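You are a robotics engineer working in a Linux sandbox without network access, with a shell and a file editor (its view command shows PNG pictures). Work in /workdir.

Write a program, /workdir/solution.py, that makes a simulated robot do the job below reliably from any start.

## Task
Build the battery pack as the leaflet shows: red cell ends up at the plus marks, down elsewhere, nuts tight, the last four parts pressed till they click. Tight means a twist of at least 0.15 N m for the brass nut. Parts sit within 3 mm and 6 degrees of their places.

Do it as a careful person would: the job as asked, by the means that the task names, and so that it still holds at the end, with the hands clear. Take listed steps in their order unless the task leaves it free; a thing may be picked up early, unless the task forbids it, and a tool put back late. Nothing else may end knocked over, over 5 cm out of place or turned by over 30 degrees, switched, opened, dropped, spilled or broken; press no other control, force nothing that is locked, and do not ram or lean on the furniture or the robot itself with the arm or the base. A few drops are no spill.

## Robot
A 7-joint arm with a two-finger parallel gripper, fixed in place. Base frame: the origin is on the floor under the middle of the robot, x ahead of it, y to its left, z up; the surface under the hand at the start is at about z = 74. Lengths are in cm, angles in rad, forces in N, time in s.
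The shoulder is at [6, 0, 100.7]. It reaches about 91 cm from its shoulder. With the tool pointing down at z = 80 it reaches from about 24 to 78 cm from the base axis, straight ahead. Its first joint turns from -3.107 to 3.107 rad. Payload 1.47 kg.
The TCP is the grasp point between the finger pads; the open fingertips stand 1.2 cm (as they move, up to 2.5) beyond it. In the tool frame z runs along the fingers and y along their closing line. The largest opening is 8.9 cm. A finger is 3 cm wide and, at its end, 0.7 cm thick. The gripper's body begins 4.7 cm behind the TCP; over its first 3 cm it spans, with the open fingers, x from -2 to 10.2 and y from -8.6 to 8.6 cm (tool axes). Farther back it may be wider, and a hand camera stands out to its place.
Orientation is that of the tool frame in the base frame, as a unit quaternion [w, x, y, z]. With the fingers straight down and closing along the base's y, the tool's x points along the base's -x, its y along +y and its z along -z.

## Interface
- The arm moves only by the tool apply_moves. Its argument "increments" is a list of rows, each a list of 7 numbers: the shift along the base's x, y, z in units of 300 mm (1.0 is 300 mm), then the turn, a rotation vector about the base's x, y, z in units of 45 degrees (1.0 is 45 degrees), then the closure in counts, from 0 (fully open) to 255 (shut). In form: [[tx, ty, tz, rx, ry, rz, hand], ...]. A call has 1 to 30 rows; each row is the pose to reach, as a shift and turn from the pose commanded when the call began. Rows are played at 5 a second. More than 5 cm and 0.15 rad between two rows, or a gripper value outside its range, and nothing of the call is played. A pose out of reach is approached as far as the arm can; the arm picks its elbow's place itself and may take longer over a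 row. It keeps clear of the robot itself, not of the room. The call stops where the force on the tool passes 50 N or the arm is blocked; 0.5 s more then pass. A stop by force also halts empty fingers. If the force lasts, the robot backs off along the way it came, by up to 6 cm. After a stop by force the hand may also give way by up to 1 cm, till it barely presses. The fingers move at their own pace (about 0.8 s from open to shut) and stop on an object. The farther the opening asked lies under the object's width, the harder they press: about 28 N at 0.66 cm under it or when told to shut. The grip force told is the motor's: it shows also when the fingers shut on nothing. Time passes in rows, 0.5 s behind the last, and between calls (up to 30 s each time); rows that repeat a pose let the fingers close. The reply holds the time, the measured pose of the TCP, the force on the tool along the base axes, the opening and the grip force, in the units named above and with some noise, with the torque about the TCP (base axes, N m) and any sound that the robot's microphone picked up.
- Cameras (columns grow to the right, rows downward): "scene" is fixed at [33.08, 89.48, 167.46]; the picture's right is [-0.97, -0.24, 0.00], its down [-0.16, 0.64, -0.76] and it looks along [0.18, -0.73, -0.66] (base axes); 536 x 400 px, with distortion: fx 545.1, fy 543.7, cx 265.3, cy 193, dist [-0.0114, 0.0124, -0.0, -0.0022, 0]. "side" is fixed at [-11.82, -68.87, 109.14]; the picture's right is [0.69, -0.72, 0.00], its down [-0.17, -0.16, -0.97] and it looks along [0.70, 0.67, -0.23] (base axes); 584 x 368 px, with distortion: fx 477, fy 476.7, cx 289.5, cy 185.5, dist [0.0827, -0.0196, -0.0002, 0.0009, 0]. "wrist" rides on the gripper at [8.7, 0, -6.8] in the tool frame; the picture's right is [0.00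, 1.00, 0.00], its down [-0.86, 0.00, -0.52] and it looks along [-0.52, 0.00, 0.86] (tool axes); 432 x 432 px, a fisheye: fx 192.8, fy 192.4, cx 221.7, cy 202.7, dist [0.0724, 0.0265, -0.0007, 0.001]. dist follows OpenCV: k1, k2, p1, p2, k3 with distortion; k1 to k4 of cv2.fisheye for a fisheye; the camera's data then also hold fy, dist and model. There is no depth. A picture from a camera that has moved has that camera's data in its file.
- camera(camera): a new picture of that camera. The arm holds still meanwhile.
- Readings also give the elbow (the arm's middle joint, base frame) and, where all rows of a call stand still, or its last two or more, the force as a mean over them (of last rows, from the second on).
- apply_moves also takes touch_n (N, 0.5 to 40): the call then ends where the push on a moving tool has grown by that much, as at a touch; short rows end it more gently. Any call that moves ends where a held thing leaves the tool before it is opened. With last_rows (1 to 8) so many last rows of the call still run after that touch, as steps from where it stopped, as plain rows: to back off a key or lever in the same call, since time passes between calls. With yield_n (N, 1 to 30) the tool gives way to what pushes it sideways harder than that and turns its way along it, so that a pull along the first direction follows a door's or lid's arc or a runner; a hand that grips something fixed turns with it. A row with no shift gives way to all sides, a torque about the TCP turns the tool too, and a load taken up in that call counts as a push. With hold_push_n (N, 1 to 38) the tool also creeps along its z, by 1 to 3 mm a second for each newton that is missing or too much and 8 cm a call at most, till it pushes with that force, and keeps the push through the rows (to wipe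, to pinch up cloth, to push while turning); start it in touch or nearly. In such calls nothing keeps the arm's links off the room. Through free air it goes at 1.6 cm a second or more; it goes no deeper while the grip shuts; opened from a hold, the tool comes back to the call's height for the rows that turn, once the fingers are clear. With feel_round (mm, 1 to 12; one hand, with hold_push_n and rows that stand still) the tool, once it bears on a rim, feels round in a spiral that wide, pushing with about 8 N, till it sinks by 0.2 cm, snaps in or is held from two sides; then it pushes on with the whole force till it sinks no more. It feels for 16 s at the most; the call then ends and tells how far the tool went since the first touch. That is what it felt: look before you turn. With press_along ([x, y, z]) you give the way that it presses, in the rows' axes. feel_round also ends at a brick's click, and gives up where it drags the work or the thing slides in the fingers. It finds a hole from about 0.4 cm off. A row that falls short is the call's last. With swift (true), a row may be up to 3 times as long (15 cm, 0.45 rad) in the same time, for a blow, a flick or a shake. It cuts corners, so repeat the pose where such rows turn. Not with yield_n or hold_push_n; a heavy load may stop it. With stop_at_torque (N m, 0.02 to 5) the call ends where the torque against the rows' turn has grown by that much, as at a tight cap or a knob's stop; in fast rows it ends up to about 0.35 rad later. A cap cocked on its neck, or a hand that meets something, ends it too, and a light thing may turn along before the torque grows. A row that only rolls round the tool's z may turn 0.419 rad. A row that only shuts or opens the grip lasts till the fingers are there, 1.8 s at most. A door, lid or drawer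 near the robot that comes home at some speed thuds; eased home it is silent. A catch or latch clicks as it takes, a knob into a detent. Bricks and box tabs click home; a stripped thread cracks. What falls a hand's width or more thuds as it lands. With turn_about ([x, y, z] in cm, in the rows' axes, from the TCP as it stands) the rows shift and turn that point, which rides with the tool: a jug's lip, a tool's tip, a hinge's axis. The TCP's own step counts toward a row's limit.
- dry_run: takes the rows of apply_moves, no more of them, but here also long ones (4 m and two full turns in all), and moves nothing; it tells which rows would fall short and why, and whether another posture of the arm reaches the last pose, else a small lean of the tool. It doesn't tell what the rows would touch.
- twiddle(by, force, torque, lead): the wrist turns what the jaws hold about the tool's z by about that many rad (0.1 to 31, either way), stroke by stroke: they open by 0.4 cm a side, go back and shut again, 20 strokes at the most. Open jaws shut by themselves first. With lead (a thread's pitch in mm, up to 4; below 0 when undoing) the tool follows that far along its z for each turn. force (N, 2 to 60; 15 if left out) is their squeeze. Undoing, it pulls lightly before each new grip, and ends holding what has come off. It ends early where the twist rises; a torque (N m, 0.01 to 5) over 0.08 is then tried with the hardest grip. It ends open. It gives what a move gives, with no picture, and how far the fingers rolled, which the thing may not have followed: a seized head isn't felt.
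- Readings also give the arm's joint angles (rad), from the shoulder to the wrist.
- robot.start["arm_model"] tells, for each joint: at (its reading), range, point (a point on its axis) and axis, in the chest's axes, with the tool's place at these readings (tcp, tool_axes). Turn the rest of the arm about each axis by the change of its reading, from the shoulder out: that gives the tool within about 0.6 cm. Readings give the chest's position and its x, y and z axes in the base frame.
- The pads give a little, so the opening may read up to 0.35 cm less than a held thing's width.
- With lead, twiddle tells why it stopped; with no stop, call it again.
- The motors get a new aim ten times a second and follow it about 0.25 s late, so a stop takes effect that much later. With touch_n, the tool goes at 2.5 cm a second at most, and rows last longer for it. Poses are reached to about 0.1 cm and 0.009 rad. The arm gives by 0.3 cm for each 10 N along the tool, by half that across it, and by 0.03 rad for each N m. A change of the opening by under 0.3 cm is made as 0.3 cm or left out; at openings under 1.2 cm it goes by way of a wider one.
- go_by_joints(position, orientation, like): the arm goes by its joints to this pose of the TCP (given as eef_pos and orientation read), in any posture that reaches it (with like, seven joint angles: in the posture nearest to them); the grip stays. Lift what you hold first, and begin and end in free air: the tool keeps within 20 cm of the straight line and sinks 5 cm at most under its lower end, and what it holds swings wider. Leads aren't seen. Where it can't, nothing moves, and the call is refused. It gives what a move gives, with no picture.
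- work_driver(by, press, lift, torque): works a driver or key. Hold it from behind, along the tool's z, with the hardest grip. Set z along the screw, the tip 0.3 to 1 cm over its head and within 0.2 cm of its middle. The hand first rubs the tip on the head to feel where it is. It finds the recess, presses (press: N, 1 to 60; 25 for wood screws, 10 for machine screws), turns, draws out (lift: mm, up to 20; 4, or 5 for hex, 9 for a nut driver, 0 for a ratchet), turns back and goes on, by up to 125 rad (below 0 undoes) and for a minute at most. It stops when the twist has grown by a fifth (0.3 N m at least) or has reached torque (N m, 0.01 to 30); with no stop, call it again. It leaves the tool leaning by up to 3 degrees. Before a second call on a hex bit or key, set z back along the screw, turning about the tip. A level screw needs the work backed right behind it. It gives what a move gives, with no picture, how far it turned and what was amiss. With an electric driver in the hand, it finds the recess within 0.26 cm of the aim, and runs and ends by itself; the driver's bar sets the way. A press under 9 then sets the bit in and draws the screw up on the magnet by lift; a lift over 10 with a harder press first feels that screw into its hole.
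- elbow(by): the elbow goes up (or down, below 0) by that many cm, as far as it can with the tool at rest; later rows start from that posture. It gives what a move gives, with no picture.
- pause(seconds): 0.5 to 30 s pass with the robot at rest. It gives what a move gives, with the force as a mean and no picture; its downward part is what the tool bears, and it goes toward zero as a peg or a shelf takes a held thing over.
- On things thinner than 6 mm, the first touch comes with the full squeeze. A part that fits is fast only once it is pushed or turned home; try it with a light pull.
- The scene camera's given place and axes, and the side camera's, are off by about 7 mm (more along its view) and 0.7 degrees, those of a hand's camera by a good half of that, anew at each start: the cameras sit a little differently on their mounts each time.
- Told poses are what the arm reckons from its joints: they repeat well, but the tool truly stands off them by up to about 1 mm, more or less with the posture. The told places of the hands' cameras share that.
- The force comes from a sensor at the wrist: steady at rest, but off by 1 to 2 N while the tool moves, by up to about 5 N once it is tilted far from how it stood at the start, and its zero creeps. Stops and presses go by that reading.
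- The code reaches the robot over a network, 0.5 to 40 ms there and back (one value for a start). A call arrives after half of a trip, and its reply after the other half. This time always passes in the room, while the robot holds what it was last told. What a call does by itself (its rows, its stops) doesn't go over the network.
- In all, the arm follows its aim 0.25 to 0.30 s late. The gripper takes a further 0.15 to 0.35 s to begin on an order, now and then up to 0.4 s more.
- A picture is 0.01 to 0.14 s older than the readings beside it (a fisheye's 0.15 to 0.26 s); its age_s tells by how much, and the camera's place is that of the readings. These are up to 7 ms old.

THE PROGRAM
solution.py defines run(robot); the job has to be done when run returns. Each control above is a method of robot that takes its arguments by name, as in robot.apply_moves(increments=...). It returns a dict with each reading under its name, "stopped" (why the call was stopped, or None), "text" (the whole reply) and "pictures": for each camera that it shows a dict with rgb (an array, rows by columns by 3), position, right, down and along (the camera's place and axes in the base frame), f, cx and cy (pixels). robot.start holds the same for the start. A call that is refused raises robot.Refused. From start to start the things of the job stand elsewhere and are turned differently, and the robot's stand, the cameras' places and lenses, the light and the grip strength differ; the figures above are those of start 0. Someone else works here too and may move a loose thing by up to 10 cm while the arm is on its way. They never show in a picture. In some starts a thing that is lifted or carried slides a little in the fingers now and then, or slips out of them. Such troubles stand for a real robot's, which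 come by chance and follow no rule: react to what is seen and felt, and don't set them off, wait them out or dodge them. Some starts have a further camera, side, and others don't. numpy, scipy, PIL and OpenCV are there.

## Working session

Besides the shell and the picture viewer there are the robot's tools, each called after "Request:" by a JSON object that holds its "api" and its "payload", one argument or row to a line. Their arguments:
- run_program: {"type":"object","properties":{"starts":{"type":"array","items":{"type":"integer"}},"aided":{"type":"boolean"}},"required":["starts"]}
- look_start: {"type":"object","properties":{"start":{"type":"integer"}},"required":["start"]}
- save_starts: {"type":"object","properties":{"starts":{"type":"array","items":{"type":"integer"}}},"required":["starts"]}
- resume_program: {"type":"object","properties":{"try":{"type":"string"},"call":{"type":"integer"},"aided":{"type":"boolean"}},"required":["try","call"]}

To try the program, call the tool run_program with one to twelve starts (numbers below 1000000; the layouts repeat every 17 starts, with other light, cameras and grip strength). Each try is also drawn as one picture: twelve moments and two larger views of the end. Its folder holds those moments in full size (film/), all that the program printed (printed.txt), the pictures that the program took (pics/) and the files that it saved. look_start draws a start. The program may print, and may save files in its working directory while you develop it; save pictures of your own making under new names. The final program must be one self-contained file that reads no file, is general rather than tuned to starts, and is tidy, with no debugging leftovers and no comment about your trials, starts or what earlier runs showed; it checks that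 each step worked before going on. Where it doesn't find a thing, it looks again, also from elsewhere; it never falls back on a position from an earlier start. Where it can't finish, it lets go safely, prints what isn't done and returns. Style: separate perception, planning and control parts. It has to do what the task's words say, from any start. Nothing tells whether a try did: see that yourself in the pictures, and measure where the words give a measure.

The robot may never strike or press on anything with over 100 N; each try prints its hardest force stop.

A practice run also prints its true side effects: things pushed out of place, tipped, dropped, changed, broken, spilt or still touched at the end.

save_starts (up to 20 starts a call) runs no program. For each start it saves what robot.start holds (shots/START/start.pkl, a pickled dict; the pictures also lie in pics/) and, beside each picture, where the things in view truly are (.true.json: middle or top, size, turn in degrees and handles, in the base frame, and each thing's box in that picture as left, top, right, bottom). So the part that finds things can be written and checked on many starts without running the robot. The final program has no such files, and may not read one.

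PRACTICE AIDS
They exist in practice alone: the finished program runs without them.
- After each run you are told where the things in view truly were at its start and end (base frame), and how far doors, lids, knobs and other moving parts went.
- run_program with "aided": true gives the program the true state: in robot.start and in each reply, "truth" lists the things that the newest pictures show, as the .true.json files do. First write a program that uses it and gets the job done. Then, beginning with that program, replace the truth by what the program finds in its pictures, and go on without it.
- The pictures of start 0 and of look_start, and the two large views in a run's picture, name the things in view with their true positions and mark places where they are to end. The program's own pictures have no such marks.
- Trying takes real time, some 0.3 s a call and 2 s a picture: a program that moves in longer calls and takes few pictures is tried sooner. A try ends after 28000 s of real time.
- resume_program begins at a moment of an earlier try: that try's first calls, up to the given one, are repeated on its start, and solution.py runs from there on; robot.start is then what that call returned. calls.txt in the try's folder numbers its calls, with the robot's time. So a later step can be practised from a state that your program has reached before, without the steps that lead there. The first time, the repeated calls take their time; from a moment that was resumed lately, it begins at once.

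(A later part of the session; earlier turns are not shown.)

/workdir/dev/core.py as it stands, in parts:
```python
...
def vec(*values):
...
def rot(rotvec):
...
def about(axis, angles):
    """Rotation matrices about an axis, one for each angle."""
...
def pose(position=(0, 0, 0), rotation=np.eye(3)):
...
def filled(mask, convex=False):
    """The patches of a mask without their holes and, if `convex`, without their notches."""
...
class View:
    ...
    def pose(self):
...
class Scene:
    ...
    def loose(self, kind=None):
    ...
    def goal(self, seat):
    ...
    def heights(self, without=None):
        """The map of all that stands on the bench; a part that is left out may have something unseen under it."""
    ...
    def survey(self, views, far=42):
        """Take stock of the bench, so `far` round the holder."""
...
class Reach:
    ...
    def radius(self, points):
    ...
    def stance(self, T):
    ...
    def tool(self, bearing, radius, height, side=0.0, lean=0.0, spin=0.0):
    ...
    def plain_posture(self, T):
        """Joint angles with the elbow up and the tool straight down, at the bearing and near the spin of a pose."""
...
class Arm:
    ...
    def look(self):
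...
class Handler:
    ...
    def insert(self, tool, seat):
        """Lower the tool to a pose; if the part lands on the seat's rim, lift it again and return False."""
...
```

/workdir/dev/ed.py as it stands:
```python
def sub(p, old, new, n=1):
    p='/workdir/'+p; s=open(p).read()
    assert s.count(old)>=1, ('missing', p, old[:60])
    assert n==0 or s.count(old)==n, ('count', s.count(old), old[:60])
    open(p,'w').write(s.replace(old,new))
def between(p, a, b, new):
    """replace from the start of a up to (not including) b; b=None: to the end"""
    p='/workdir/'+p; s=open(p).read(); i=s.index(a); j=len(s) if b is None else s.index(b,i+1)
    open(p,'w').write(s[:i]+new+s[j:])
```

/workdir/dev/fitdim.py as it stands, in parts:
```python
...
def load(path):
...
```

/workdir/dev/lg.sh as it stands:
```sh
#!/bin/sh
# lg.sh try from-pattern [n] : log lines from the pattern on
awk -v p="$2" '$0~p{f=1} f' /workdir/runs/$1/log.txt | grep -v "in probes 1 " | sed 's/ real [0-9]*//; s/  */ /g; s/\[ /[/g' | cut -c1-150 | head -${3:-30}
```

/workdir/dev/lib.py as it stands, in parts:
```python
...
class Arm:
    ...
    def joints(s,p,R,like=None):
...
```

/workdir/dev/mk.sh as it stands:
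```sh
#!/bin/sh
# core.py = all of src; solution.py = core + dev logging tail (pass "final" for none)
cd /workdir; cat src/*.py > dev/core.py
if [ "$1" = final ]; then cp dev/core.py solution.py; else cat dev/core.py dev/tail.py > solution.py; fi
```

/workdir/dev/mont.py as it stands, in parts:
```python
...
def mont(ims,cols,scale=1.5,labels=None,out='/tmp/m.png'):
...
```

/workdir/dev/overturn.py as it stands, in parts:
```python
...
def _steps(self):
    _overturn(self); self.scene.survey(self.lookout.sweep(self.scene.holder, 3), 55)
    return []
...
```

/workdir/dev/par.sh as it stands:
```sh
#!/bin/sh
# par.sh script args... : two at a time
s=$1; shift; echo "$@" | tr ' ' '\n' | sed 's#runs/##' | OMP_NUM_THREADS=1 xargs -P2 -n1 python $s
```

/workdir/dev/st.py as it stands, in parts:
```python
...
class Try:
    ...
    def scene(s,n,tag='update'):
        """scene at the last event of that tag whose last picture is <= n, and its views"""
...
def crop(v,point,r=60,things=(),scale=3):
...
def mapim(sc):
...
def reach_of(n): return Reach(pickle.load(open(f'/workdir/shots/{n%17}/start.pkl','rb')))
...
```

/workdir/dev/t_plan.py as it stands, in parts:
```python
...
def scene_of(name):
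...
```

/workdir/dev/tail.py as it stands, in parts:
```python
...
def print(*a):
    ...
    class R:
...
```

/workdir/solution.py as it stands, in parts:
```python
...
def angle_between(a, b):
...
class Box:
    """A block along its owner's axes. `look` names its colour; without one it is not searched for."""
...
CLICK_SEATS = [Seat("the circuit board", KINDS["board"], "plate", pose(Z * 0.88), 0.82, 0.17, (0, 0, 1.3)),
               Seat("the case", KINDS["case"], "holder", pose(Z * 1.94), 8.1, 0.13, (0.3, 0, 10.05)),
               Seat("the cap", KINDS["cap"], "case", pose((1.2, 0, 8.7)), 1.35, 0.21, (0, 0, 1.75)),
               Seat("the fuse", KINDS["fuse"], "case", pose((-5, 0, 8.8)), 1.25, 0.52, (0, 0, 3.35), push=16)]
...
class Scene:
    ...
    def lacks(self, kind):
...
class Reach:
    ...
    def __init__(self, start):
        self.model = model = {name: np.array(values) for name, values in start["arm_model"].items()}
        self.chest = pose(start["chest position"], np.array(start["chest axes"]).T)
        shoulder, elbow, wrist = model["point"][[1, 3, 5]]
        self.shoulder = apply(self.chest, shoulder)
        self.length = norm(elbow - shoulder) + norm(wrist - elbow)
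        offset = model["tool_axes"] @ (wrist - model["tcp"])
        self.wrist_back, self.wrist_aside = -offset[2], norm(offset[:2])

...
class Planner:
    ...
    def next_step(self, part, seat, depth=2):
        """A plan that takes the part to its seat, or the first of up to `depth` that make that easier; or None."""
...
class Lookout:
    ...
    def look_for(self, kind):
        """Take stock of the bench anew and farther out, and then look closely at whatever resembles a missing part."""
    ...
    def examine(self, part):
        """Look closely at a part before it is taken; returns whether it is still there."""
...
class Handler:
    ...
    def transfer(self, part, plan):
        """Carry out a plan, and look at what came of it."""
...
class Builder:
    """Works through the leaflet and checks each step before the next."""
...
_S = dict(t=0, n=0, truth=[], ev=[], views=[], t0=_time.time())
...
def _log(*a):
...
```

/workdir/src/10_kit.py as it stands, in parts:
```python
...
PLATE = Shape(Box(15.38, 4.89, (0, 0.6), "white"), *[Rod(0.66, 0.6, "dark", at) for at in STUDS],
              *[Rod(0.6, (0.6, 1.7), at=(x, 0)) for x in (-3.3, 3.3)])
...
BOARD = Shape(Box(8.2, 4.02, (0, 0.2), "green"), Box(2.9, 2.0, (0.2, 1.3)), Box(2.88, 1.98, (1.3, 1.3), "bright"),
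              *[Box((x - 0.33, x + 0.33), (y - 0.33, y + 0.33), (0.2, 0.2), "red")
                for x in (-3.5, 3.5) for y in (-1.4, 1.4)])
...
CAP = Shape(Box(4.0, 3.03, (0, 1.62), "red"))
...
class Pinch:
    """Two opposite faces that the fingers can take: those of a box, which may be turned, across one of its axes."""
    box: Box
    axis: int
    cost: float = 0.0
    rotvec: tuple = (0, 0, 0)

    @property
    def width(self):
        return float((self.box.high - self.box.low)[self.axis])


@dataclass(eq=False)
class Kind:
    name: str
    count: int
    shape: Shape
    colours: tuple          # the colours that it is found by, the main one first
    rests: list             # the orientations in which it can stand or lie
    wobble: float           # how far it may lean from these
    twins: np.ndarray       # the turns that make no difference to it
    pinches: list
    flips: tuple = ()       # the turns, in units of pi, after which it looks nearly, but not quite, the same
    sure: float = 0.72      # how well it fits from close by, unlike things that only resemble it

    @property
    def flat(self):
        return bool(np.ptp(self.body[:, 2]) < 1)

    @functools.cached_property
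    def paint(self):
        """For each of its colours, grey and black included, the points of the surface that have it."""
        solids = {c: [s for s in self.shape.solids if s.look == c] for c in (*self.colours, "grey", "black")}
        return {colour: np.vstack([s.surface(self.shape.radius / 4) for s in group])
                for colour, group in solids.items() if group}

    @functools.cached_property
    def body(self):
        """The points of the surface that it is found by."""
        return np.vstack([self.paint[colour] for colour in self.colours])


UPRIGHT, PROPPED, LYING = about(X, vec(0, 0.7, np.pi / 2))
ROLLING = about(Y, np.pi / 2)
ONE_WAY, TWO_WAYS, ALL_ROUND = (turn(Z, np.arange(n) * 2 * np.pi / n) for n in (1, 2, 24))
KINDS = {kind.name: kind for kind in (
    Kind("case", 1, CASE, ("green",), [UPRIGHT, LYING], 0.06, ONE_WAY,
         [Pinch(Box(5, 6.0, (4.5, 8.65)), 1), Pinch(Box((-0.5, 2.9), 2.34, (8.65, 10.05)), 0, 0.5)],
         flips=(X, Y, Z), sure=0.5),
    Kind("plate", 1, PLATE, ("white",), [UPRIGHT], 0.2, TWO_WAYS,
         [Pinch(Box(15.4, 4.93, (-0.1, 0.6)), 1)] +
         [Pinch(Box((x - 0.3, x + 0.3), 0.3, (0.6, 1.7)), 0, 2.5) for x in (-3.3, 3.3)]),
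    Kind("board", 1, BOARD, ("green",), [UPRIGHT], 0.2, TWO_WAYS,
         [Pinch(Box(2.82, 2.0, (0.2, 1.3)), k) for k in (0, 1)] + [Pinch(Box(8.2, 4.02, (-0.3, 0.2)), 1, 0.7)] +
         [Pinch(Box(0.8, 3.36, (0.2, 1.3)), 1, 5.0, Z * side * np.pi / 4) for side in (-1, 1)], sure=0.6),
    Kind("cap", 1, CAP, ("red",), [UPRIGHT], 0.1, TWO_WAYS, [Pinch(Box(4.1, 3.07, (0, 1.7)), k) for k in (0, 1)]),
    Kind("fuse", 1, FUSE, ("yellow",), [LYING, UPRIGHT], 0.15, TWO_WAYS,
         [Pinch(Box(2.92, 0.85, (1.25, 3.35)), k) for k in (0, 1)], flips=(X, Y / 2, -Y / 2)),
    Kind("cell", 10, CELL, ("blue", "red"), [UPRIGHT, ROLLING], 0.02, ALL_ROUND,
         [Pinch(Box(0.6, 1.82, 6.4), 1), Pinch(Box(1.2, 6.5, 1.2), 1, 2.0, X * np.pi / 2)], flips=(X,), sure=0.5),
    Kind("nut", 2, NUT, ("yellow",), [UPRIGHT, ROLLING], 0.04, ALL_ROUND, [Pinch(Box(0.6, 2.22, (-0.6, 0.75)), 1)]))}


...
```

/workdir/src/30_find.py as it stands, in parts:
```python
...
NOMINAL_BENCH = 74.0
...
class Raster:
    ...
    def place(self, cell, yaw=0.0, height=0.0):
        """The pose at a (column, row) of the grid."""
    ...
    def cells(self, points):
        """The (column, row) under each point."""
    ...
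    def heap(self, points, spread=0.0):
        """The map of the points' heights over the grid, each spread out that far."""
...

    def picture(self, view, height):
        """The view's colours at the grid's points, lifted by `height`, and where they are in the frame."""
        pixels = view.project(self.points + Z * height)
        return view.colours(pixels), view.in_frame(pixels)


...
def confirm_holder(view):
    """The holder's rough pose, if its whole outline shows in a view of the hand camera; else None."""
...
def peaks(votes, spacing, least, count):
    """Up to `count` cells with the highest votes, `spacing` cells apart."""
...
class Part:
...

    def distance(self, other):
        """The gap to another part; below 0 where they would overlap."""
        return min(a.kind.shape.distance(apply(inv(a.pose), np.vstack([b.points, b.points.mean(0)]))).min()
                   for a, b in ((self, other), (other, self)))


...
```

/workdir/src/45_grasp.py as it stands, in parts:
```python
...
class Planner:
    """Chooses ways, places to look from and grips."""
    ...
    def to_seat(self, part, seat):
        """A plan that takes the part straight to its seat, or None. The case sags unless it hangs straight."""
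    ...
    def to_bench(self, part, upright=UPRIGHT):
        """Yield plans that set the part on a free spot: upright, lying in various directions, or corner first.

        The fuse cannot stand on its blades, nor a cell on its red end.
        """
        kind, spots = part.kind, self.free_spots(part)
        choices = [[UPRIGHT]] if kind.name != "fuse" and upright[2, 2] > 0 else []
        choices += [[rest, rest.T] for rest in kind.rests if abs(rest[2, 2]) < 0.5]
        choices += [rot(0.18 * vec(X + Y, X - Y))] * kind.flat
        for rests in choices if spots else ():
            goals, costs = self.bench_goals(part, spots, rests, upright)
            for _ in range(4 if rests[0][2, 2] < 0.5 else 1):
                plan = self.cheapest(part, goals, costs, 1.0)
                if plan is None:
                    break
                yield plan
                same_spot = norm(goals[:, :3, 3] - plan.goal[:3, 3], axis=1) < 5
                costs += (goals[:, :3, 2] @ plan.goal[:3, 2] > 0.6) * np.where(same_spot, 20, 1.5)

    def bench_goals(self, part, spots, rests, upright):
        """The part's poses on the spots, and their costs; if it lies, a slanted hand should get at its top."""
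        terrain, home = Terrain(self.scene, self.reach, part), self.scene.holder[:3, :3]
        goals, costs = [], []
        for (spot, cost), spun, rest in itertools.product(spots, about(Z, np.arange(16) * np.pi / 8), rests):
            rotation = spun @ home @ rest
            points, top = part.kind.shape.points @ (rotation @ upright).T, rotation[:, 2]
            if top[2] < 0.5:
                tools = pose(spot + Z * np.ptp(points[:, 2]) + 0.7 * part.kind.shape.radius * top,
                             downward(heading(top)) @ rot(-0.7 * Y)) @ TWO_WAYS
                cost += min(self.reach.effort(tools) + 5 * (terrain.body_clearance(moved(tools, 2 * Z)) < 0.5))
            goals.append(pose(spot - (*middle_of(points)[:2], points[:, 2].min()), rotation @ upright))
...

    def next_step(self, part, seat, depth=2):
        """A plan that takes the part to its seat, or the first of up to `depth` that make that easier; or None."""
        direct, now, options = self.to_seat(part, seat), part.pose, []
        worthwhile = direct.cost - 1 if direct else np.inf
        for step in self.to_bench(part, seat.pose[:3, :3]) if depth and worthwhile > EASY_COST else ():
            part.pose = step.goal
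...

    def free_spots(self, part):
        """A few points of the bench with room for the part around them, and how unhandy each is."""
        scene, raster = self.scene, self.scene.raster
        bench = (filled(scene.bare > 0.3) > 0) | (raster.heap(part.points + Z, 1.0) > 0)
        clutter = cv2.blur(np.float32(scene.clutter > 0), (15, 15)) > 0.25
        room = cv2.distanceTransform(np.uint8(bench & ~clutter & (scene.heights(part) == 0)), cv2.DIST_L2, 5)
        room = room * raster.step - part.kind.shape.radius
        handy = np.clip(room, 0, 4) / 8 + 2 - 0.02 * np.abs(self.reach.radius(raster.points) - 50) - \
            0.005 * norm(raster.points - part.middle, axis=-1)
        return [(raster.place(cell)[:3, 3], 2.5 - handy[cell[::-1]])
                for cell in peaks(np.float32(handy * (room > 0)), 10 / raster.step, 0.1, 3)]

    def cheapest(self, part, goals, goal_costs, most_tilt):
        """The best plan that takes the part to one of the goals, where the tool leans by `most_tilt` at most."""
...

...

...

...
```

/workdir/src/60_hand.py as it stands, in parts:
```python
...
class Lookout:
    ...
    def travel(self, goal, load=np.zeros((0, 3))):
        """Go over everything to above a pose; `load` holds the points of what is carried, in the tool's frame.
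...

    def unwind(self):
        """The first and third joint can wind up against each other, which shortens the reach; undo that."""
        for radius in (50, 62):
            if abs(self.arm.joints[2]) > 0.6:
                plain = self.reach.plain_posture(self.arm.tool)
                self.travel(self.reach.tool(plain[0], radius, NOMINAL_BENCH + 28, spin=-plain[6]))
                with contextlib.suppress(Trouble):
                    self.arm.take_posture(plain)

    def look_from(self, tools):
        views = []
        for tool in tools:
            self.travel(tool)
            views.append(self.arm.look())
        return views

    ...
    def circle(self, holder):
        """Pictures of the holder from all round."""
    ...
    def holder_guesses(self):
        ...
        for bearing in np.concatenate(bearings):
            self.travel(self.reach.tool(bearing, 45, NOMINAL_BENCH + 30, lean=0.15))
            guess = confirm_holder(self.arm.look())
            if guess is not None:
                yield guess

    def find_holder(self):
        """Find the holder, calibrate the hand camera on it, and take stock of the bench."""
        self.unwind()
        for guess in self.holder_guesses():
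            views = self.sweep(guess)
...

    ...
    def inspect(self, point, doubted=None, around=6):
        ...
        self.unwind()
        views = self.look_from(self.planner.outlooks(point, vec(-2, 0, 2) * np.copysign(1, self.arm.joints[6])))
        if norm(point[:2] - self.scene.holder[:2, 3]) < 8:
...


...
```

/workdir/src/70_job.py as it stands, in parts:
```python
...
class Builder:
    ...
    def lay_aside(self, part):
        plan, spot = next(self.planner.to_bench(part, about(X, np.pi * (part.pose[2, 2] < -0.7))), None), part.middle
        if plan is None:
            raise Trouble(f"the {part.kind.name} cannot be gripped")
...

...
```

```bash
cd /workdir && cat > /tmp/f.py <<'E'
import sys; sys.path.insert(0,'/workdir/dev')
from st import *
t=Try('045_start132'); R=reach_of(132); last=None
for tt,j,T,F in t.S['joints']:
    if (tt>552 or tt<82) and (last is None or np.abs(j-last).max()>0.1): print('%.0f'%tt,R.stance(T)[:3].round(1),j[:3],end='; '); last=j
ims=[]
for n,k in ((29,'plate'),(45,'board')):
    sc,vs,tr=t.scene(n,'after'); p=[p for p in sc.parts if p.kind.name==k][0]
    ims+=[crop(v,p.middle,100 if k=='plate' else 60,[],2) for v in vs]
mont(ims,3,1)
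E
python /tmp/f.py | sed 's/  */ /g; s/\[ /[/g'; tail -12 runs/045_start130/calls.txt | tr '\n' ';'
```

```text
0 [1. 38.3 103.1] [0.98 -0.32 0. ]; 7 [0.1 43.7 104. ] [0.32 -0.25 -0.2 ]; 9 [-0.1 45. 104. ] [0.16 -0.22 -0.26]; 12 [-0.5 43. 104. ] [-0.03 -0.29 -0.41]; 15 [-0.1 43. 104. ] [0.19 -0.27 -0.28]; 18 [0.3 43. 104. ] [0.36 -0.26 -0.09]; 21 [0.6 43. 104. ] [0.53 -0.26 0.09]; 24 [1. 43. 104.] [0.7 -0.27 0.27]; 27 [1. 56. 104.] [0.67 0.05 0.29]; 30 [0.6 55.9 104. ] [0.48 0.04 0.12]; 33 [0.3 56. 104. ] [0.29 0.04 -0.04]; 36 [-0.1 56. 104. ] [0.1 0.05 -0.21]; 39 [-0.4 56. 104. ] [-0.08 0.05 -0.37]; 42 [-0.3 72. 103.9] [-0.1 0.65 -0.34]; 45 [-0. 72. 103.9] [0.12 0.64 -0.24]; 48 [0.3 72. 104. ] [0.34 0.63 -0.14]; 52 [0.5 72. 104.1] [0.55 0.62 -0.04]; 55 [0.8 72. 104. ] [0.8 0.62 0. ]; 60 [0.3 54.8 98. ] [0.42 0.26 -0.18]; 66 [0.2 56.3 92. ] [0.03 0.54 0.11]; 71 [0.2 49.6 91. ] [0.12 0.05 -0.01]; 76 [0.3 52.4 91. ] [0.33 0.23 -0.07]; 81 [0.3 56.3 90.9] [0.63 0.57 -0.32]; 560 [-0.8 43.4 103.4] [-0.47 -0.25 -0.32]; 564 [-0.5 43. 104. ] [-0.33 -0.27 -0.16]; 567 [-0.1 43. 104. ] [-0.14 -0.26 0.02]; 570 [0.2 43. 104. ] [0.04 -0.27 0.18]; 573 [0.6 43. 104. ] [0.23 -0.28 0.35]; 576 [1. 43. 104.] [0.41 -0.3 0.52]; 579 [1.4 43. 104. ] [0.61 -0.35 0.67]; 583 [1.3 56. 104.1] [0.55 0.07 0.77]; 586 [0.9 56. 104. ] [0.37 0.05 0.59]; 590 [0.6 56.1 103.9] [0.2 0.05 0.41]; 593 [0.2 56. 104.1] [0.02 0.05 0.23]; 596 [-0.1 56. 104. ] [-0.15 0.05 0.05]; 599 [-0.5 56. 104. ] [-0.33 0.04 -0.13]; 603 [-0.8 56.1 104. ] [-0.5 0.05 -0.31]; 606 [-0.6 72. 104. ] [-0.49 0.64 -0.15]; 610 [-0.3 72. 104.1] [-0.26 0.63 -0.07]; 613 [-0. 72. 103.9] [-0.04 0.63 0.02]; 616 [0.2 72. 103.9] [0.18 0.62 0.1 ]; 620 [0.5 71.9 104. ] [0.41 0.63 0.19]; 623 [0.8 72.1 104. ] [0.64 0.64 0.27]; 626 [1.1 72. 103.9] [0.87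 0.65 0.35]; 384 707.7 s pause;385 707.7 s camera;386 709.8 s apply_moves;387 710.8 s pause;388 710.8 s camera;389 712.8 s apply_moves;390 713.8 s pause;391 713.9 s camera;392 714.9 s apply_moves;393 715.6 s apply_moves;394 716.5 s apply_moves;395 717.3 s apply_moves;
```

View /tmp/m.png

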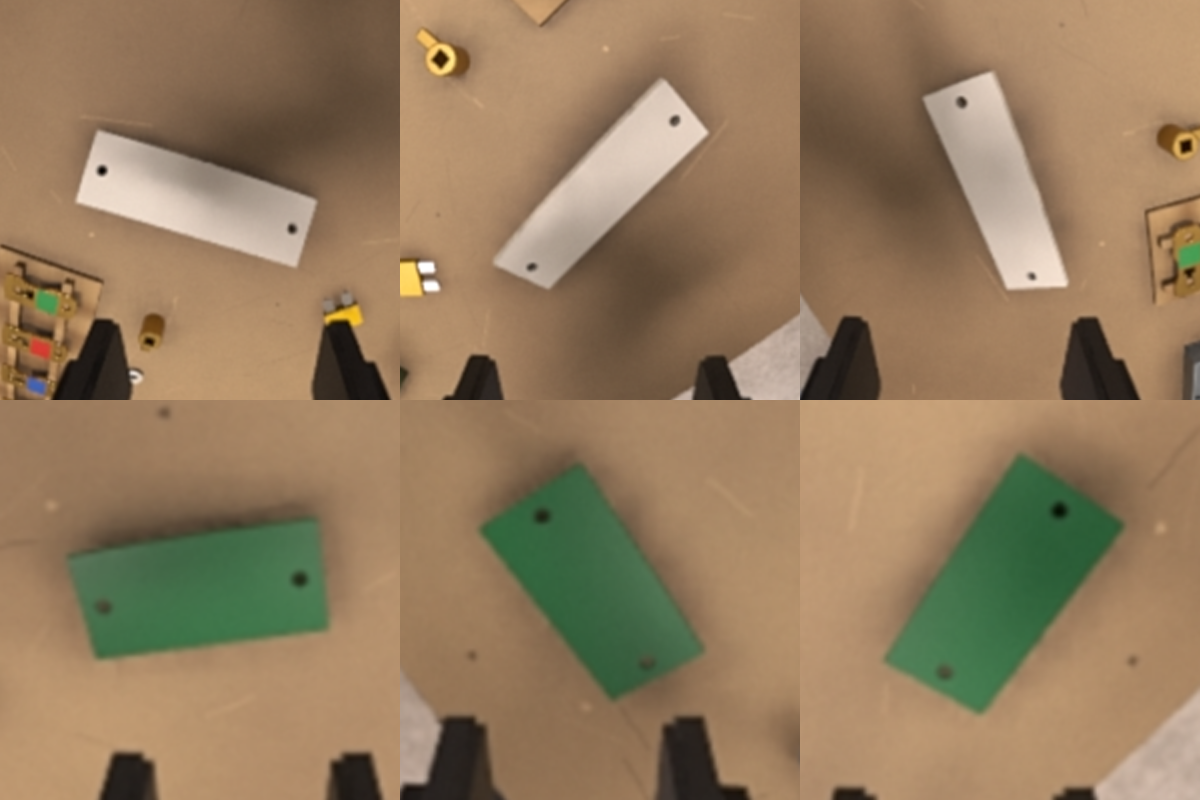

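```bash
cd /workdir && cat > /tmp/f.py <<'E'
import sys; sys.path.insert(0,'/workdir/dev')
from st import *
t=Try('045_start130'); R=reach_of(130); last=None
for tt,j,T,F in t.S['joints']:
    if (tt>640) and (last is None or np.abs(j-last)[:3].max()>0.15): print('%.0f'%tt,R.stance(T)[:3].round(1),j[:3],end='; '); last=j
ims=[cv2.imread(t.files[n-1]) for n in (81,85,86,97)]
mont(ims,4,1)
E
python /tmp/f.py | sed 's/  */ /g; s/\[ /[/g'; grep unwound runs/045_start130/log.txt
```

```text
641 [-1.1 50. 76.6] [-0.92 0.43 -0.2 ]; 644 [-1.1 50. 89.6] [-0.87 0.18 -0.25]; 651 [0. 58.3 88.1] [-0.01 0.46 0.03]; 656 [0. 58.2 88. ] [-0.26 0.48 0.32]; 663 [0. 58.2 88.2] [-0.56 0.56 0.7 ];  184 #29   unwound [-0.2   0.12 -0.96] [-1.04  0.07 -0.07]
 383 #50   unwound [-0.15  0.14  1.04] [0.78 0.08 0.05]
 460 #58   unwound [-0.61  0.68  1.66] [0.58 0.07 0.08]
 534 #66   unwound [ 0.74 -0.55 -1.55] [-1.06  0.07 -0.06]
```

View /tmp/m.png

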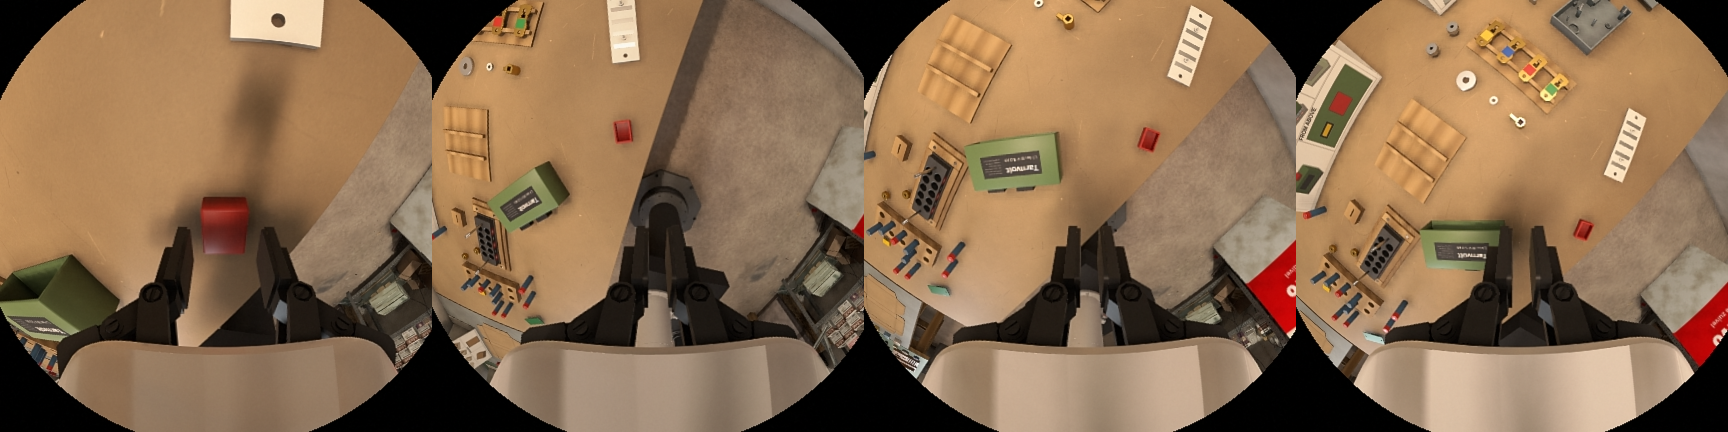

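```bash
cd /workdir
python - <<'E'
import sys; sys.path.insert(0,'dev')
from ed import *
sub('src/60_hand.py','''        for radius in (50, 62):
            if abs(self.arm.joints[2]) > 0.6:
                plain = self.reach.plain_posture(self.arm.tool)
                self.travel(self.reach.tool(plain[0], radius, NOMINAL_BENCH + 28, spin=-plain[6]))
                with contextlib.suppress(Trouble):
''','''        for radius in (50, 40, 62):
            if abs(self.arm.joints[2]) > limit:
                plain = self.reach.plain_posture(self.arm.tool)
                with contextlib.suppress(Trouble):
                    self.travel(self.reach.tool(plain[0], radius, NOMINAL_BENCH + 28, spin=-plain[6]))
''')
sub('src/60_hand.py','def unwind(self):','def unwind(self, limit=0.6):')
sub('src/60_hand.py','''        for tool in tools:
            self.travel(tool)''','''        for tool in tools:
            self.unwind(1.0 if views else 0.6)
            self.travel(tool)''')
sub('src/60_hand.py','''        self.unwind()
        scene.survey(''','''        scene.survey(''')
sub('src/60_hand.py','''        self.unwind()
        views = self.look_from(self.planner''','''        views = self.look_from(self.planner''')
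sub('src/60_hand.py','''        self.unwind()
        for guess in''','''        for guess in''')
sub('src/60_hand.py','''            self.travel(self.reach.tool(bearing, 45, NOMINAL_BENCH + 30, lean=0.15))
            guess = confirm_holder(self.arm.look())
''','''            guess = confirm_holder(*self.look_from([self.reach.tool(bearing, 45, NOMINAL_BENCH + 30, lean=0.15)]))
''')
sub('src/60_hand.py','def unwind(self, limit=0.6):','def unwind(self, limit):')

sub('src/10_kit.py','''    sure: float = 0.72      # how well it fits from close by, unlike things that only resemble it
''','''    sure: float = 0.72      # how well it fits from close by, unlike things that only resemble it
    marks: Shape = None     # what tells its top from its underside, where the outline does not
''')
sub('src/10_kit.py','UPRIGHT, PROPPED, LYING = about(X, vec(0, 0.7, np.pi / 2))','UPRIGHT, PROPPED, LYING, OVERTURNED = about(X, vec(0, 0.7, np.pi / 2, np.pi))')
sub('src/30_find.py','''    def distance(self, other):
        """The gap''','''    @property
    def overturned(self):
        return self.kind.name != "cell" and self.pose[2, 2] < -0.6

    def distance(self, other):
        """The gap''')
sub('src/45_grasp.py','''        kind, spots = part.kind, self.free_spots(part)
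        choices = [[UPRIGHT]] if''','''        kind, spots, level = part.kind, self.free_spots(part), OVERTURNED if part.overturned else UPRIGHT
        choices = [[level]] if''')
sub('src/45_grasp.py','[rot(0.18 * vec(X + Y, X - Y))] *','[rot(0.18 * vec(X + Y, X - Y)) @ level] *')
sub('src/45_grasp.py','on a free spot: upright, lying in various','on a free spot: level, lying in various')
sub('src/45_grasp.py','range(4 if rests[0][2, 2] < 0.5 else 1)','range(1 if rests[0][2, 2] > 0.5 else 4)')
sub('src/45_grasp.py','''                costs += (goals[:, :3, 2] @ plan.goal[:3, 2] > 0.6) * np.where(same_spot, 20, 1.5)
''','''                axis = 2 if abs(plan.goal[2, 2]) < 0.5 else 0
                costs += (goals[:, :3, axis] @ plan.goal[:3, axis] > 0.6) * np.where(same_spot, 20, 1.5)

    def tip_up(self, part):
        """A plan that stands an overturned part on its edge, from where a flat one topples right side up; or None."""
        spots = self.free_spots(part)
        rests = about(Y, vec(1.3, -1.3)) if part.kind.flat else [LYING, LYING.T, ROLLING, ROLLING.T]
        return self.cheapest(part, *self.bench_goals(part, spots, rests, UPRIGHT), 1.06) if spots else None
''')
sub('src/45_grasp.py','            if top[2] < 0.5:','            if abs(top[2]) < 0.1:')
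sub('src/45_grasp.py','''        direct, now, options = self.to_seat(part, seat), part.pose, []
''','''        direct = self.tip_up(part) if part.overturned else self.to_seat(part, seat)
        now, options = part.pose, []
''')
sub('src/70_job.py','''        plan, spot = next(self.planner.to_bench(part, about(X, np.pi * (part.pose[2, 2] < -0.7))), None), part.middle
''','''        red_down = part.kind.name == "cell" and part.pose[2, 2] < -0.7
        plan, spot = next(self.planner.to_bench(part, OVERTURNED if red_down else UPRIGHT), None), part.middle
''')
E
sh dev/mk.sh; cat > /tmp/g.py <<'E'
import sys; sys.path.insert(0,'/workdir/dev')
from t_plan import *
ims=[]
for name in sys.argv[1:]:
    sc,R=scene_of(name); P=Planner(sc,R); im=mapim(sc)[::-1].copy()
    for k,col in (('case',(0,255,255)),('fuse',(255,255,255))):
        p=sc.loose(KINDS[k])[0]
        for s,c in P.free_spots(p): cv2.circle(im,tuple(np.int32(sc.raster.cells(s))),int(p.kind.shape.radius/.2),col,2)
    for r in (40,60): cv2.circle(im,tuple(np.int32(sc.raster.cells(R.shoulder))),int(r/.2),(200,200,200),1)
    ims.append(im[::-1])
mont(ims,3,.8)
E
python /tmp/g.py 040_start{86,130,132,121,134,123}
```

```text
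(no output)
```

View /tmp/m.png

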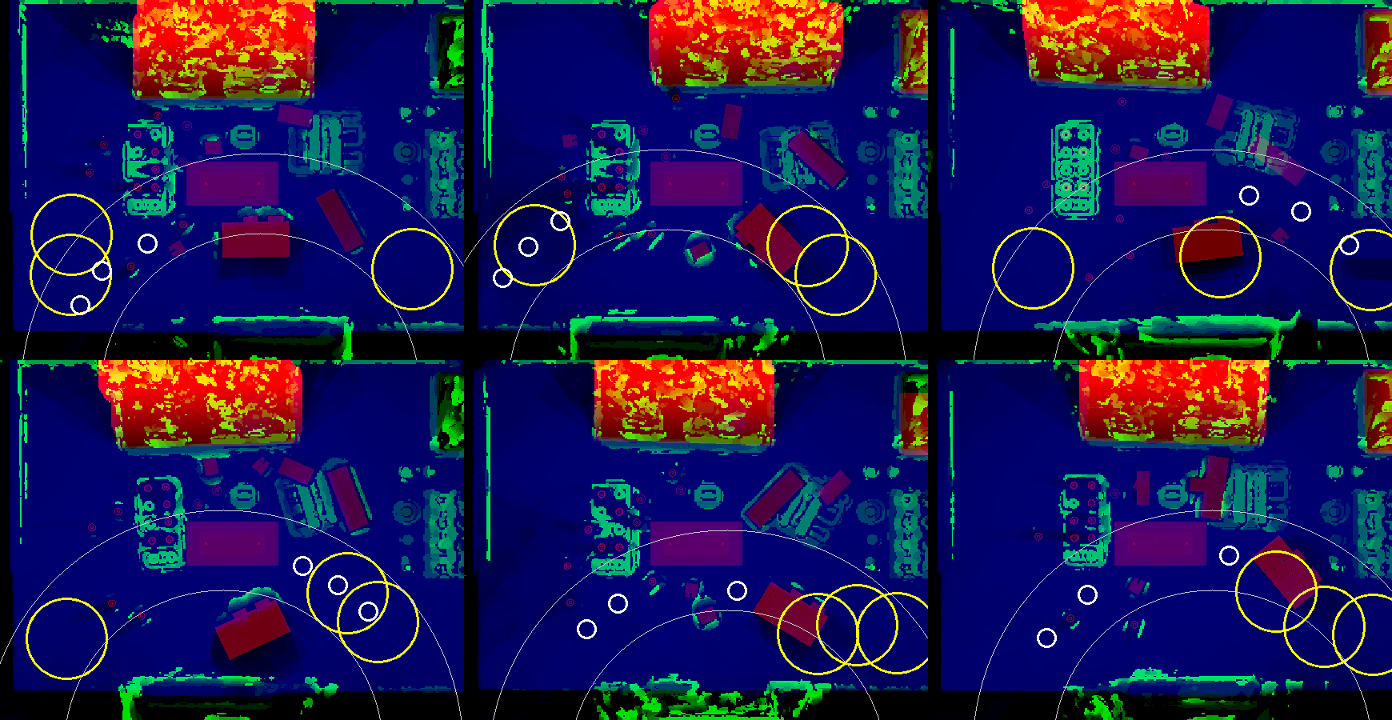

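```bash
cd /workdir && python - <<'E'
import sys; sys.path.insert(0,'dev')
from ed import *
between('src/45_grasp.py','    def free_spots(','    def cheapest(','''    def free_spots(self, part):
        """A few points with room for the part around them, well within the bench's edge, and how unhandy each is."""
        scene, raster = self.scene, self.scene.raster
        bench = (filled(scene.bare > 0.3) > 0) | (raster.heap(part.points + Z, 1.0) > 0)
        clutter = cv2.blur(np.float32(scene.clutter > 0), (15, 15)) > 0.25
        room = raster.depth(bench & ~clutter & (scene.heights(part) == 0)) - part.kind.shape.radius
        costs = 1 - np.clip(room, 0, 4) / 8 + 0.03 * np.maximum(22 - raster.depth(bench), 0)
        costs += 0.02 * np.abs(self.reach.radius(raster.points) - 50) + 0.005 * norm(raster.points - part.middle, axis=-1)
        return [(raster.place(cell)[:3, 3], costs[cell[::-1]] - 0.5)
                for cell in peaks(np.float32((4 - costs) * (room > 0)), 10 / raster.step, 0.1, 3)]

''')
sub('src/45_grasp.py','''        costs = 1 - np.clip(room, 0, 4) / 8 + 0.03 * np.maximum(22 - raster.depth(bench), 0)
        costs += 0.02 * np.abs(self.reach.radius(raster.points) - 50) + 0.005 * norm(raster.points - part.middle, axis=-1)
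        return [(raster.place(cell)[:3, 3], costs[cell[::-1]] - 0.5)
''','''        costs = (0.125 * np.maximum(4 - room, 0) + 0.03 * np.maximum(22 - raster.depth(bench), 0) +
                 0.02 * np.abs(self.reach.radius(raster.points) - 50) +
                 0.005 * norm(raster.points - part.middle, axis=-1))
        return [(raster.place(cell)[:3, 3], costs[cell[::-1]])
''')
sub('src/30_find.py','''    def picture(self, view, height):''','''    def depth(self, mask):
        """How far each point of the grid lies inside the mask."""
        return self.step * cv2.distanceTransform(np.pad(np.uint8(mask), 1), cv2.DIST_L2, 5)[1:-1, 1:-1]

    def picture(self, view, height):''')
E
sh dev/mk.sh; timeout 570 sh dev/par.sh dev/t_plan.py runs/040_start{86,94,132,134,130,133,121,131,123} runs/037_start{85,88,91,93,95,101,73} runs/035_start75 | sed 's/ w[0-9.]*//g'
```

```text
040_start86 36s case stage c7.7 t0/0 s28/26 > stage c4.5 t45/45 s33/4 > c0.4 t0/0 s22/19; fuse stage c6.1 t0/0 s31/23 > c4.1 t60/30 s33/2
040_start132 26s case stage c7.2 t0/0 s29/29 > stage c4.4 t45/45 s8/33 > c0.4 t0/0 s17/18; fuse c4.7 t38/52 s22/36
040_start134 25s case stage c5.1 t45/45 s4/33 > c0.4 t0/0 s25/15; fuse stage c6.8 t15/15 s33/29 > c3.4 t38/52 s4/33
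040_start94 92s plate c1.9 t16/0 s22/14; case stage c7.7 t0/0 s27/19 > stage c4.8 t37/53 s5/32 > c0.5 t0/0 s14/15; fuse stage c8.6 t23/23 s2/15 > c4.1 t38/53 s10/35
040_start130 26s plate c2.8 t7/7 s4/23; case stage c7.2 t0/0 s33/18 > stage c4.6 t37/53 s4/32 > c0.4 t0/0 s22/20; cap c1.8 t7/8 s34/15; fuse stage c5.6 t0/0 s5/23 > c4.1 t60/30 s36/4
040_start133 48s case stage c7.3 t7/8 s33/29 > stage c4.3 t37/53 s33/3 > c0.5 t0/0 s26/19; fuse stage c6.7 t7/7 s32/26 > c4.4 t38/52 s5/38
040_start121 31s case stage c7.5 t8/7 s34/16 > stage c4.7 t37/53 s5/34 > c0.4 t0/0 s22/20; fuse stage c6.3 t8/7 s4/26 > c3.9 t60/30 s35/4
040_start131 11s fuse c3.3 t60/30 s19/4
040_start123 58s nut NONE; case stage c7.1 t0/0 s18/24 > stage c4.8 t45/45 s3/31 > c0.4 t0/0 s29/18; fuse stage c6.3 t0/0 s28/22 > c3.9 t37/52 s4/36
037_start88 37s board c4.2 t39/45 s1/14; case stage c6.9 t0/0 s29/26 > stage c4.4 t37/53 s33/6 > c0.4 t0/0 s29/15; cap c3.8 t37/38 s2/15; fuse stage c6.1 t0/0 s27/22 > c3.6 t38/52 s4/35
037_start85 94s board stage c9.5 t47/53 s1/33 > c0.3 t15/0 s12/14; case stage c4.7 t45/45 s31/4 > c0.4 t0/0 s22/15; fuse stage c5.9 t0/0 s27/23 > c3.9 t38/53 s10/35
037_start91 39s case stage c7.1 t8/8 s33/25 > stage c4.3 t52/38 s33/5 > c0.4 t0/0 s22/20; fuse stage c5.9 t0/0 s35/23 > c4.0 t60/30 s36/4
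037_start93 50s cell c2.4 t23/23 s2/24; plate c3.1 t9/15 s18/12; cap c1.9 t22/22 s33/8; fuse stage c10.1 t30/30 s39/32 > c4.1 t60/30 s34/2
037_start101 40s case stage c7.9 t8/8 s5/24 > stage c4.4 t45/45 s32/4 > c0.5 t0/0 s24/15; fuse stage c5.7 t0/0 s31/22 > c3.6 t38/53 s4/35
037_start95 91s cell c2.1 t22/22 s3/25; case stage c8.2 t8/8 s37/25 > stage c4.4 t45/45 s34/4 > c0.4 t0/0 s22/19; fuse stage c9.2 t37/37 s1/34 > c4.3 t60/30 s36/3
037_start73 37s board c2.2 t30/30 s3/33; case stage c4.7 t45/45 s8/30 > c0.4 t0/0 s22/20; fuse stage c6.4 t7/8 s5/20 > c3.9 t60/30 s34/4
035_start75 20s case stage c4.8 t45/45 s6/34 > c0.4 t0/0 s21/19; fuse stage c6.2 t8/7 s4/26 > c3.9 t38/52 s4/36
```

```bash
cd /workdir && cat > dev/resume.py <<'E'
# usage: python dev/resume.py start-number >> solution.py   (gives a resumed run the start's model)
import pickle,sys
s=pickle.load(open('/workdir/shots/%d/start.pkl'%(int(sys.argv[1])%17),'rb'))
print('\nS0='+repr({k:s[k] for k in('arm_model','chest position','chest axes')})+'''
_run2=run
def run(robot):
    for k,v in {**S0,'pictures':{}}.items():
        if not robot.start.get(k): robot.start[k]=v
    _run2(robot)
''')
E
sh dev/mk.sh; python dev/resume.py 130 >> solution.py; cat >> solution.py <<'E'
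_S['tr'] = 99
def _steps(b):
    sc, P, L = b.scene, b.planner, b.lookout
    KINDS['cap'].rests=[UPRIGHT,LYING,ROLLING]
    try:
        if sc.lacks(KINDS['cap']): L.look_for(KINDS['cap'])
        cap=sc.loose(KINDS['cap'])[0]; L.examine(cap); _log('CAP OVER')
        if not cap.overturned: cap.pose=cap.pose@pose(Z*1.62,OVERTURNED)
        for k in range(3):
            pl=P.tip_up(cap)
            if pl: break
            pl=P.next_step(cap,CLICK_SEATS[2]); b.handler.transfer(cap,pl)
        b.handler.transfer(cap,pl); _log('CAP SIDE')
    except Exception as e: _log('FAILED',_tb.format_exc())
    try:
        nut=min(sc.loose(KINDS['nut']),key=lambda p:L.reach.radius(p.middle)); L.examine(nut)
        b.handler.transfer(nut,next(P.to_bench(nut)))
        for rests in ([ROLLING,ROLLING.T],[OVERTURNED]):
            nut=min(sc.loose(KINDS['nut']),key=lambda p:norm(p.middle-nut.middle)); L.examine(nut)
            b.handler.transfer(nut,P.cheapest(nut,*P.bench_goals(nut,P.free_spots(nut),rests,UPRIGHT),1.06)); _log('NUT DONE')
    except Exception as e: _log('FAILED',_tb.format_exc())
    return []
Builder.steps = _steps
E
```

```text
(no output)
```

Request:
{"api": "resume_program", "payload": {
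  "try": "045_start130",
  "call": 393,
  "aided": true
}}

```text
start 130: the program ran to its end; ended at 997 s after 146 calls; force stops 0; side effects: none; picture: runs/046_start130/film.png
truly, at the start (base frame, cm): battery cell middle [44.5, 12.1, 77.2], turned -24.0 degrees; battery cell middle [56.7, 12.3, 77.8], turned 90.0 degrees; battery cell middle [61.1, 12.3, 77.8], turned 90.0 degrees; battery cell middle [56.7, 16.7, 77.8], turned 90.0 degrees; battery cell middle [55.0, 25.3, 77.2], turned -46.0 degrees; battery cell middle [78.9, -1.9, 77.2], turned -14.0 degrees; battery cell middle [69.9, 16.7, 77.8], turned 90.0 degrees; battery cell middle [44.9, 4.2, 77.2], turned -45.0 degrees; battery cell middle [65.5, 12.3, 77.8], turned 90.0 degrees; battery cell middle [59.4, 26.7, 77.2], turned -163.0 degrees; contact plate middle [63.8, -37.2, 76.2], turned 47.0 degrees; brass nut middle [70.9, 6.3, 74.7], turned -40.0 degrees; brass nut middle [64.3, 0.8, 74.7], turned -154.0 degrees; circuit board middle [73.1, -15.8, 74.6], turned -10.0 degrees; pack case middle [43.2, -25.0, 77.0], turned -137.0 degrees; blade fuse middle [68.3, 24.7, 74.4], turned -172.0 degrees
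truly, at the end (base frame, cm): 
The battery pack is built.
```

```bash
cd /workdir && sh dev/lg.sh $(basename $(ls -d runs/*_start130 | tail -1)) . 60 | grep -v "hand d"
```

```text
 716 #0 SHORT row 1 (row 1: joint 1 at its end (1 is at the shoulder); short by 3.8 cm and 0.035 rad) [30.45 -52.94 104.08] [-3.06 -0.63 1.58 1.75 0.7
 721 #0 unwound [-3. -0.63 1.51] [-1.18 0.07 0.04]
 793 #22 survey nut95 case95 fuse95 nut94 cell88 cap88 plat87 cell87 cell87 cell84 cell82 cell82 cell81 cell80 cell79 cell74 boar62 holder [57.57 -6.9
 840 #25 seen cap [26.6 -44.32 74.8 ] t0 s0.82
 840 #25 CAP OVER
 840 #25 STAGE cap c6.0 w3.1 tilt 38/52 to [34.6 -40.57 76. ]
 903 #30 seen cap [35.34 -40.59 75.99] t90 s0.92
 903 #30 CAP SIDE
 920 #33 seen nut [64.25 0.77 74.72] t0 s0.93
 920 #33 STAGE nut c1.5 w2.2 tilt 0/0 to [50.6 -32.35 74.71]
 971 #38 seen nut [50.57 -32.34 74.72] t0 s0.94
 986 #41 seen nut [50.58 -32.35 74.72] t0 s0.94
 986 #41 FAILED Traceback (most recent call last):
 File "solution.py", line 2079, in _steps
 b.handler.transfer(nut,P.cheapest(nut,*P.bench_goals(nut,P.free_spots(nut),rests,UPRIGHT),1.06)); _log('NUT DONE')
 ~~~~~~~~~~~~~~~~~~^^^^^^^^^^^^^^^^^^^^^^^^^^^^^^^^^^^^^^^^^^^^^^^^^^^^^^^^^^^^^^^^^^^^^^^^^^^^^^
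 File "solution.py", line 1995, in g
 if before: before(self, *a, **k)
 ~~~~~~^^^^^^^^^^^^^^^
 File "solution.py", line 2027, in _tr
 g = inv(part.pose) @ plan.pick
 ^^^^^^^^^
AttributeError: 'NoneType' object has no attribute 'pick'

 986 #41 PRINT The battery pack is built. 
 997 #41 END
```

```bash
cd /workdir && python - <<'E'
import sys; sys.path.insert(0,'dev')
from ed import *
between('src/45_grasp.py','    def tip_up(','    def bench_goals(','''    def tip_up(self, part):
        """A plan that turns a fallen part so far that it topples on toward upright when it is let go; or None."""
        tilts = [tilt for tilt in part.kind.tipping if tilt < angle_between(part.pose[:3, 2], Z) - 0.5]
        spots = tilts and self.free_spots(part)
        if not spots:
            return None
        return self.cheapest(part, *self.bench_goals(part, spots, rot(max(tilts) * vec(X, -X, Y, -Y)), UPRIGHT), 1.06)

''')
sub('src/45_grasp.py','''        direct = self.tip_up(part) if part.overturned else self.to_seat(part, seat)
        now, options = part.pose, []
''','''        direct, now, options = self.to_seat(part, seat) or self.tip_up(part), part.pose, []
''')
sub('src/45_grasp.py','''        worthwhile = direct.cost - 1 if direct else np.inf
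''','''        worthwhile = np.inf if direct is None else direct.cost - 1 if direct.seat else 0
''')
sub('src/10_kit.py','''where the outline does not
''','''where the outline does not
    tipping: tuple = ()     # the tilts from which it topples on toward upright
''')
between('src/10_kit.py','    Kind("plate"','    Kind("fuse"','''    Kind("plate", 1, PLATE, ("white",), [UPRIGHT], 0.2, TWO_WAYS,
         [Pinch(Box(15.4, 4.93, (-0.1, 0.6)), 1)] +
         [Pinch(Box((x - 0.3, x + 0.3), 0.3, (0.6, 1.7)), 0, 2.5) for x in (-3.3, 3.3)] +
         [Pinch(Box(15.4, (-2.23 * side, 2.48 * side), (0.6, 1.1)), 1, 5.0, X * side * 0.43) for side in (-1, 1)],
         tipping=(1.3,)),
    Kind("board", 1, BOARD, ("green",), [UPRIGHT], 0.2, TWO_WAYS,
         [Pinch(Box(2.82, 2.0, (0.2, 1.3)), k) for k in (0, 1)] + [Pinch(Box(8.2, 4.02, (-0.3, 0.5)), 1, 0.7)] +
         [Pinch(Box(0.8, 3.36, (0.2, 1.3)), 1, 5.0, Z * side * np.pi / 4) for side in (-1, 1)],
         sure=0.6, tipping=(1.3,)),
    Kind("cap", 1, CAP, ("red",), [UPRIGHT, LYING, ROLLING], 0.1, TWO_WAYS,
         [Pinch(Box(4.1, 3.07, (0, 1.7)), k) for k in (0, 1)], tipping=(np.pi / 2,)),
'''.replace("(-0.3, 0.5)","(-0.3, 0.2)"))
sub('src/10_kit.py','''0.04, ALL_ROUND, [Pinch(Box(0.6, 2.22, (-0.6, 0.75)), 1)]))}''','''0.04, ALL_ROUND,
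         [Pinch(Box(0.6, 2.22, (-0.6, 0.75)), 1)], tipping=(0.7, 1.9)))}''')
E
sh dev/mk.sh; python dev/resume.py 130 >> solution.py; cat >> solution.py <<'E'
_S['tr'] = 99
def _steps(b):
    sc, P, L = b.scene, b.planner, b.lookout
    try:
        nut=min(sc.loose(KINDS['nut']),key=lambda p:L.reach.radius(p.middle)); L.examine(nut)
        b.handler.transfer(nut,next(P.to_bench(nut)))
        KINDS['nut'].flips=(X,)
        for angles in ((1.35,1.3,1.25,1.2),(2.6,2.4)):
            nut=min(sc.loose(KINDS['nut']),key=lambda p:norm(p.middle-nut.middle)); L.examine(nut)
            for a in angles:
                pl=P.cheapest(nut,*P.bench_goals(nut,P.free_spots(nut),about(Y,vec(a,-a)),UPRIGHT),1.06)
                if pl: break
            b.handler.transfer(nut,pl); _log('NUT DONE',a)
    except Exception as e: _log('FAILED',repr(e))
    return []
Builder.steps = _steps
E
```

```text
(no output)
```

Request:
{"api": "resume_program", "payload": {
  "try": "045_start130",
  "call": 393,
  "aided": true
}}

```text
start 130: the program ran to its end; ended at 1019 s after 162 calls; force stops 0; side effects: none; picture: runs/047_start130/film.png
truly, at the start (base frame, cm): battery cell middle [44.5, 12.1, 77.2], turned -24.0 degrees; battery cell middle [56.7, 12.3, 77.8], turned 90.0 degrees; battery cell middle [61.1, 12.3, 77.8], turned 90.0 degrees; battery cell middle [56.7, 16.7, 77.8], turned 90.0 degrees; battery cell middle [55.0, 25.3, 77.2], turned -46.0 degrees; battery cell middle [78.9, -1.9, 77.2], turned -14.0 degrees; battery cell middle [69.9, 16.7, 77.8], turned 90.0 degrees; battery cell middle [44.9, 4.2, 77.2], turned -45.0 degrees; battery cell middle [65.5, 12.3, 77.8], turned 90.0 degrees; battery cell middle [59.4, 26.7, 77.2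], turned -163.0 degrees; contact plate middle [63.8, -37.2, 76.2], turned 47.0 degrees; brass nut middle [70.9, 6.3, 74.7], turned -40.0 degrees; brass nut middle [64.3, 0.8, 74.7], turned -154.0 degrees; circuit board middle [73.1, -15.8, 74.6], turned -10.0 degrees; pack case middle [43.2, -25.0, 77.0], turned -137.0 degrees; blade fuse middle [68.3, 24.7, 74.4], turned -172.0 degrees
truly, at the end (base frame, cm): 
The battery pack is built.
```

```bash
cd /workdir && sh dev/lg.sh $(basename $(ls -d runs/*_start130 | tail -1)) survey 60 | grep -v "hand d"
```

```text
 796 #22 survey nut96 nut95 case94 fuse93 cap89 cell87 cell87 cell84 cell84 cell83 cell81 cell80 cell80 cell74 cell74 plat72 boar62 holder [57.58 -6.9
 840 #25 seen nut [64.26 0.8 74.74] t0 s0.95
 840 #25 STAGE nut c1.4 w2.2 tilt 7/7 to [50.62 -32.35 74.72]
 894 #30 seen nut [50.6 -32.42 74.74] t0 s0.94
 898 #30 unwound [-1.5 0.12 0.92] [-0.68 0.07 0.05]
 912 #33 seen nut [50.6 -32.43 74.74] t0 s0.93
 912 #33 STAGE nut c3.4 w2.2 tilt 38/40 to [42.63 -39.3 75.17]
 978 #38 seen nut [43.2 -39.66 75.06] t90 s0.76
 978 #38 NUT DONE 1.35
 992 #41 seen nut [43.23 -39.7 75.11] t90 s0.84
 992 #41 STAGE nut c2.1 w2.2 tilt 22/36 to [34.6 -41.29 75.22]
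1013 #42 EVENT None stopped in row 5: the held thing left the tool; the commanded pose is now the measured one [42.88 -39.05 90.16] [-0.6 -0.1 0.8] 0.
1013 #42 nohold 2.22 0.0 255 [42.88 -39.05 90.16]
1016 #42 FAILED Trouble('stopped in row 5: the held thing left the tool; the commanded pose is now the measured one')
1016 #42 PRINT The battery pack is built. 
1018 #42 END
```

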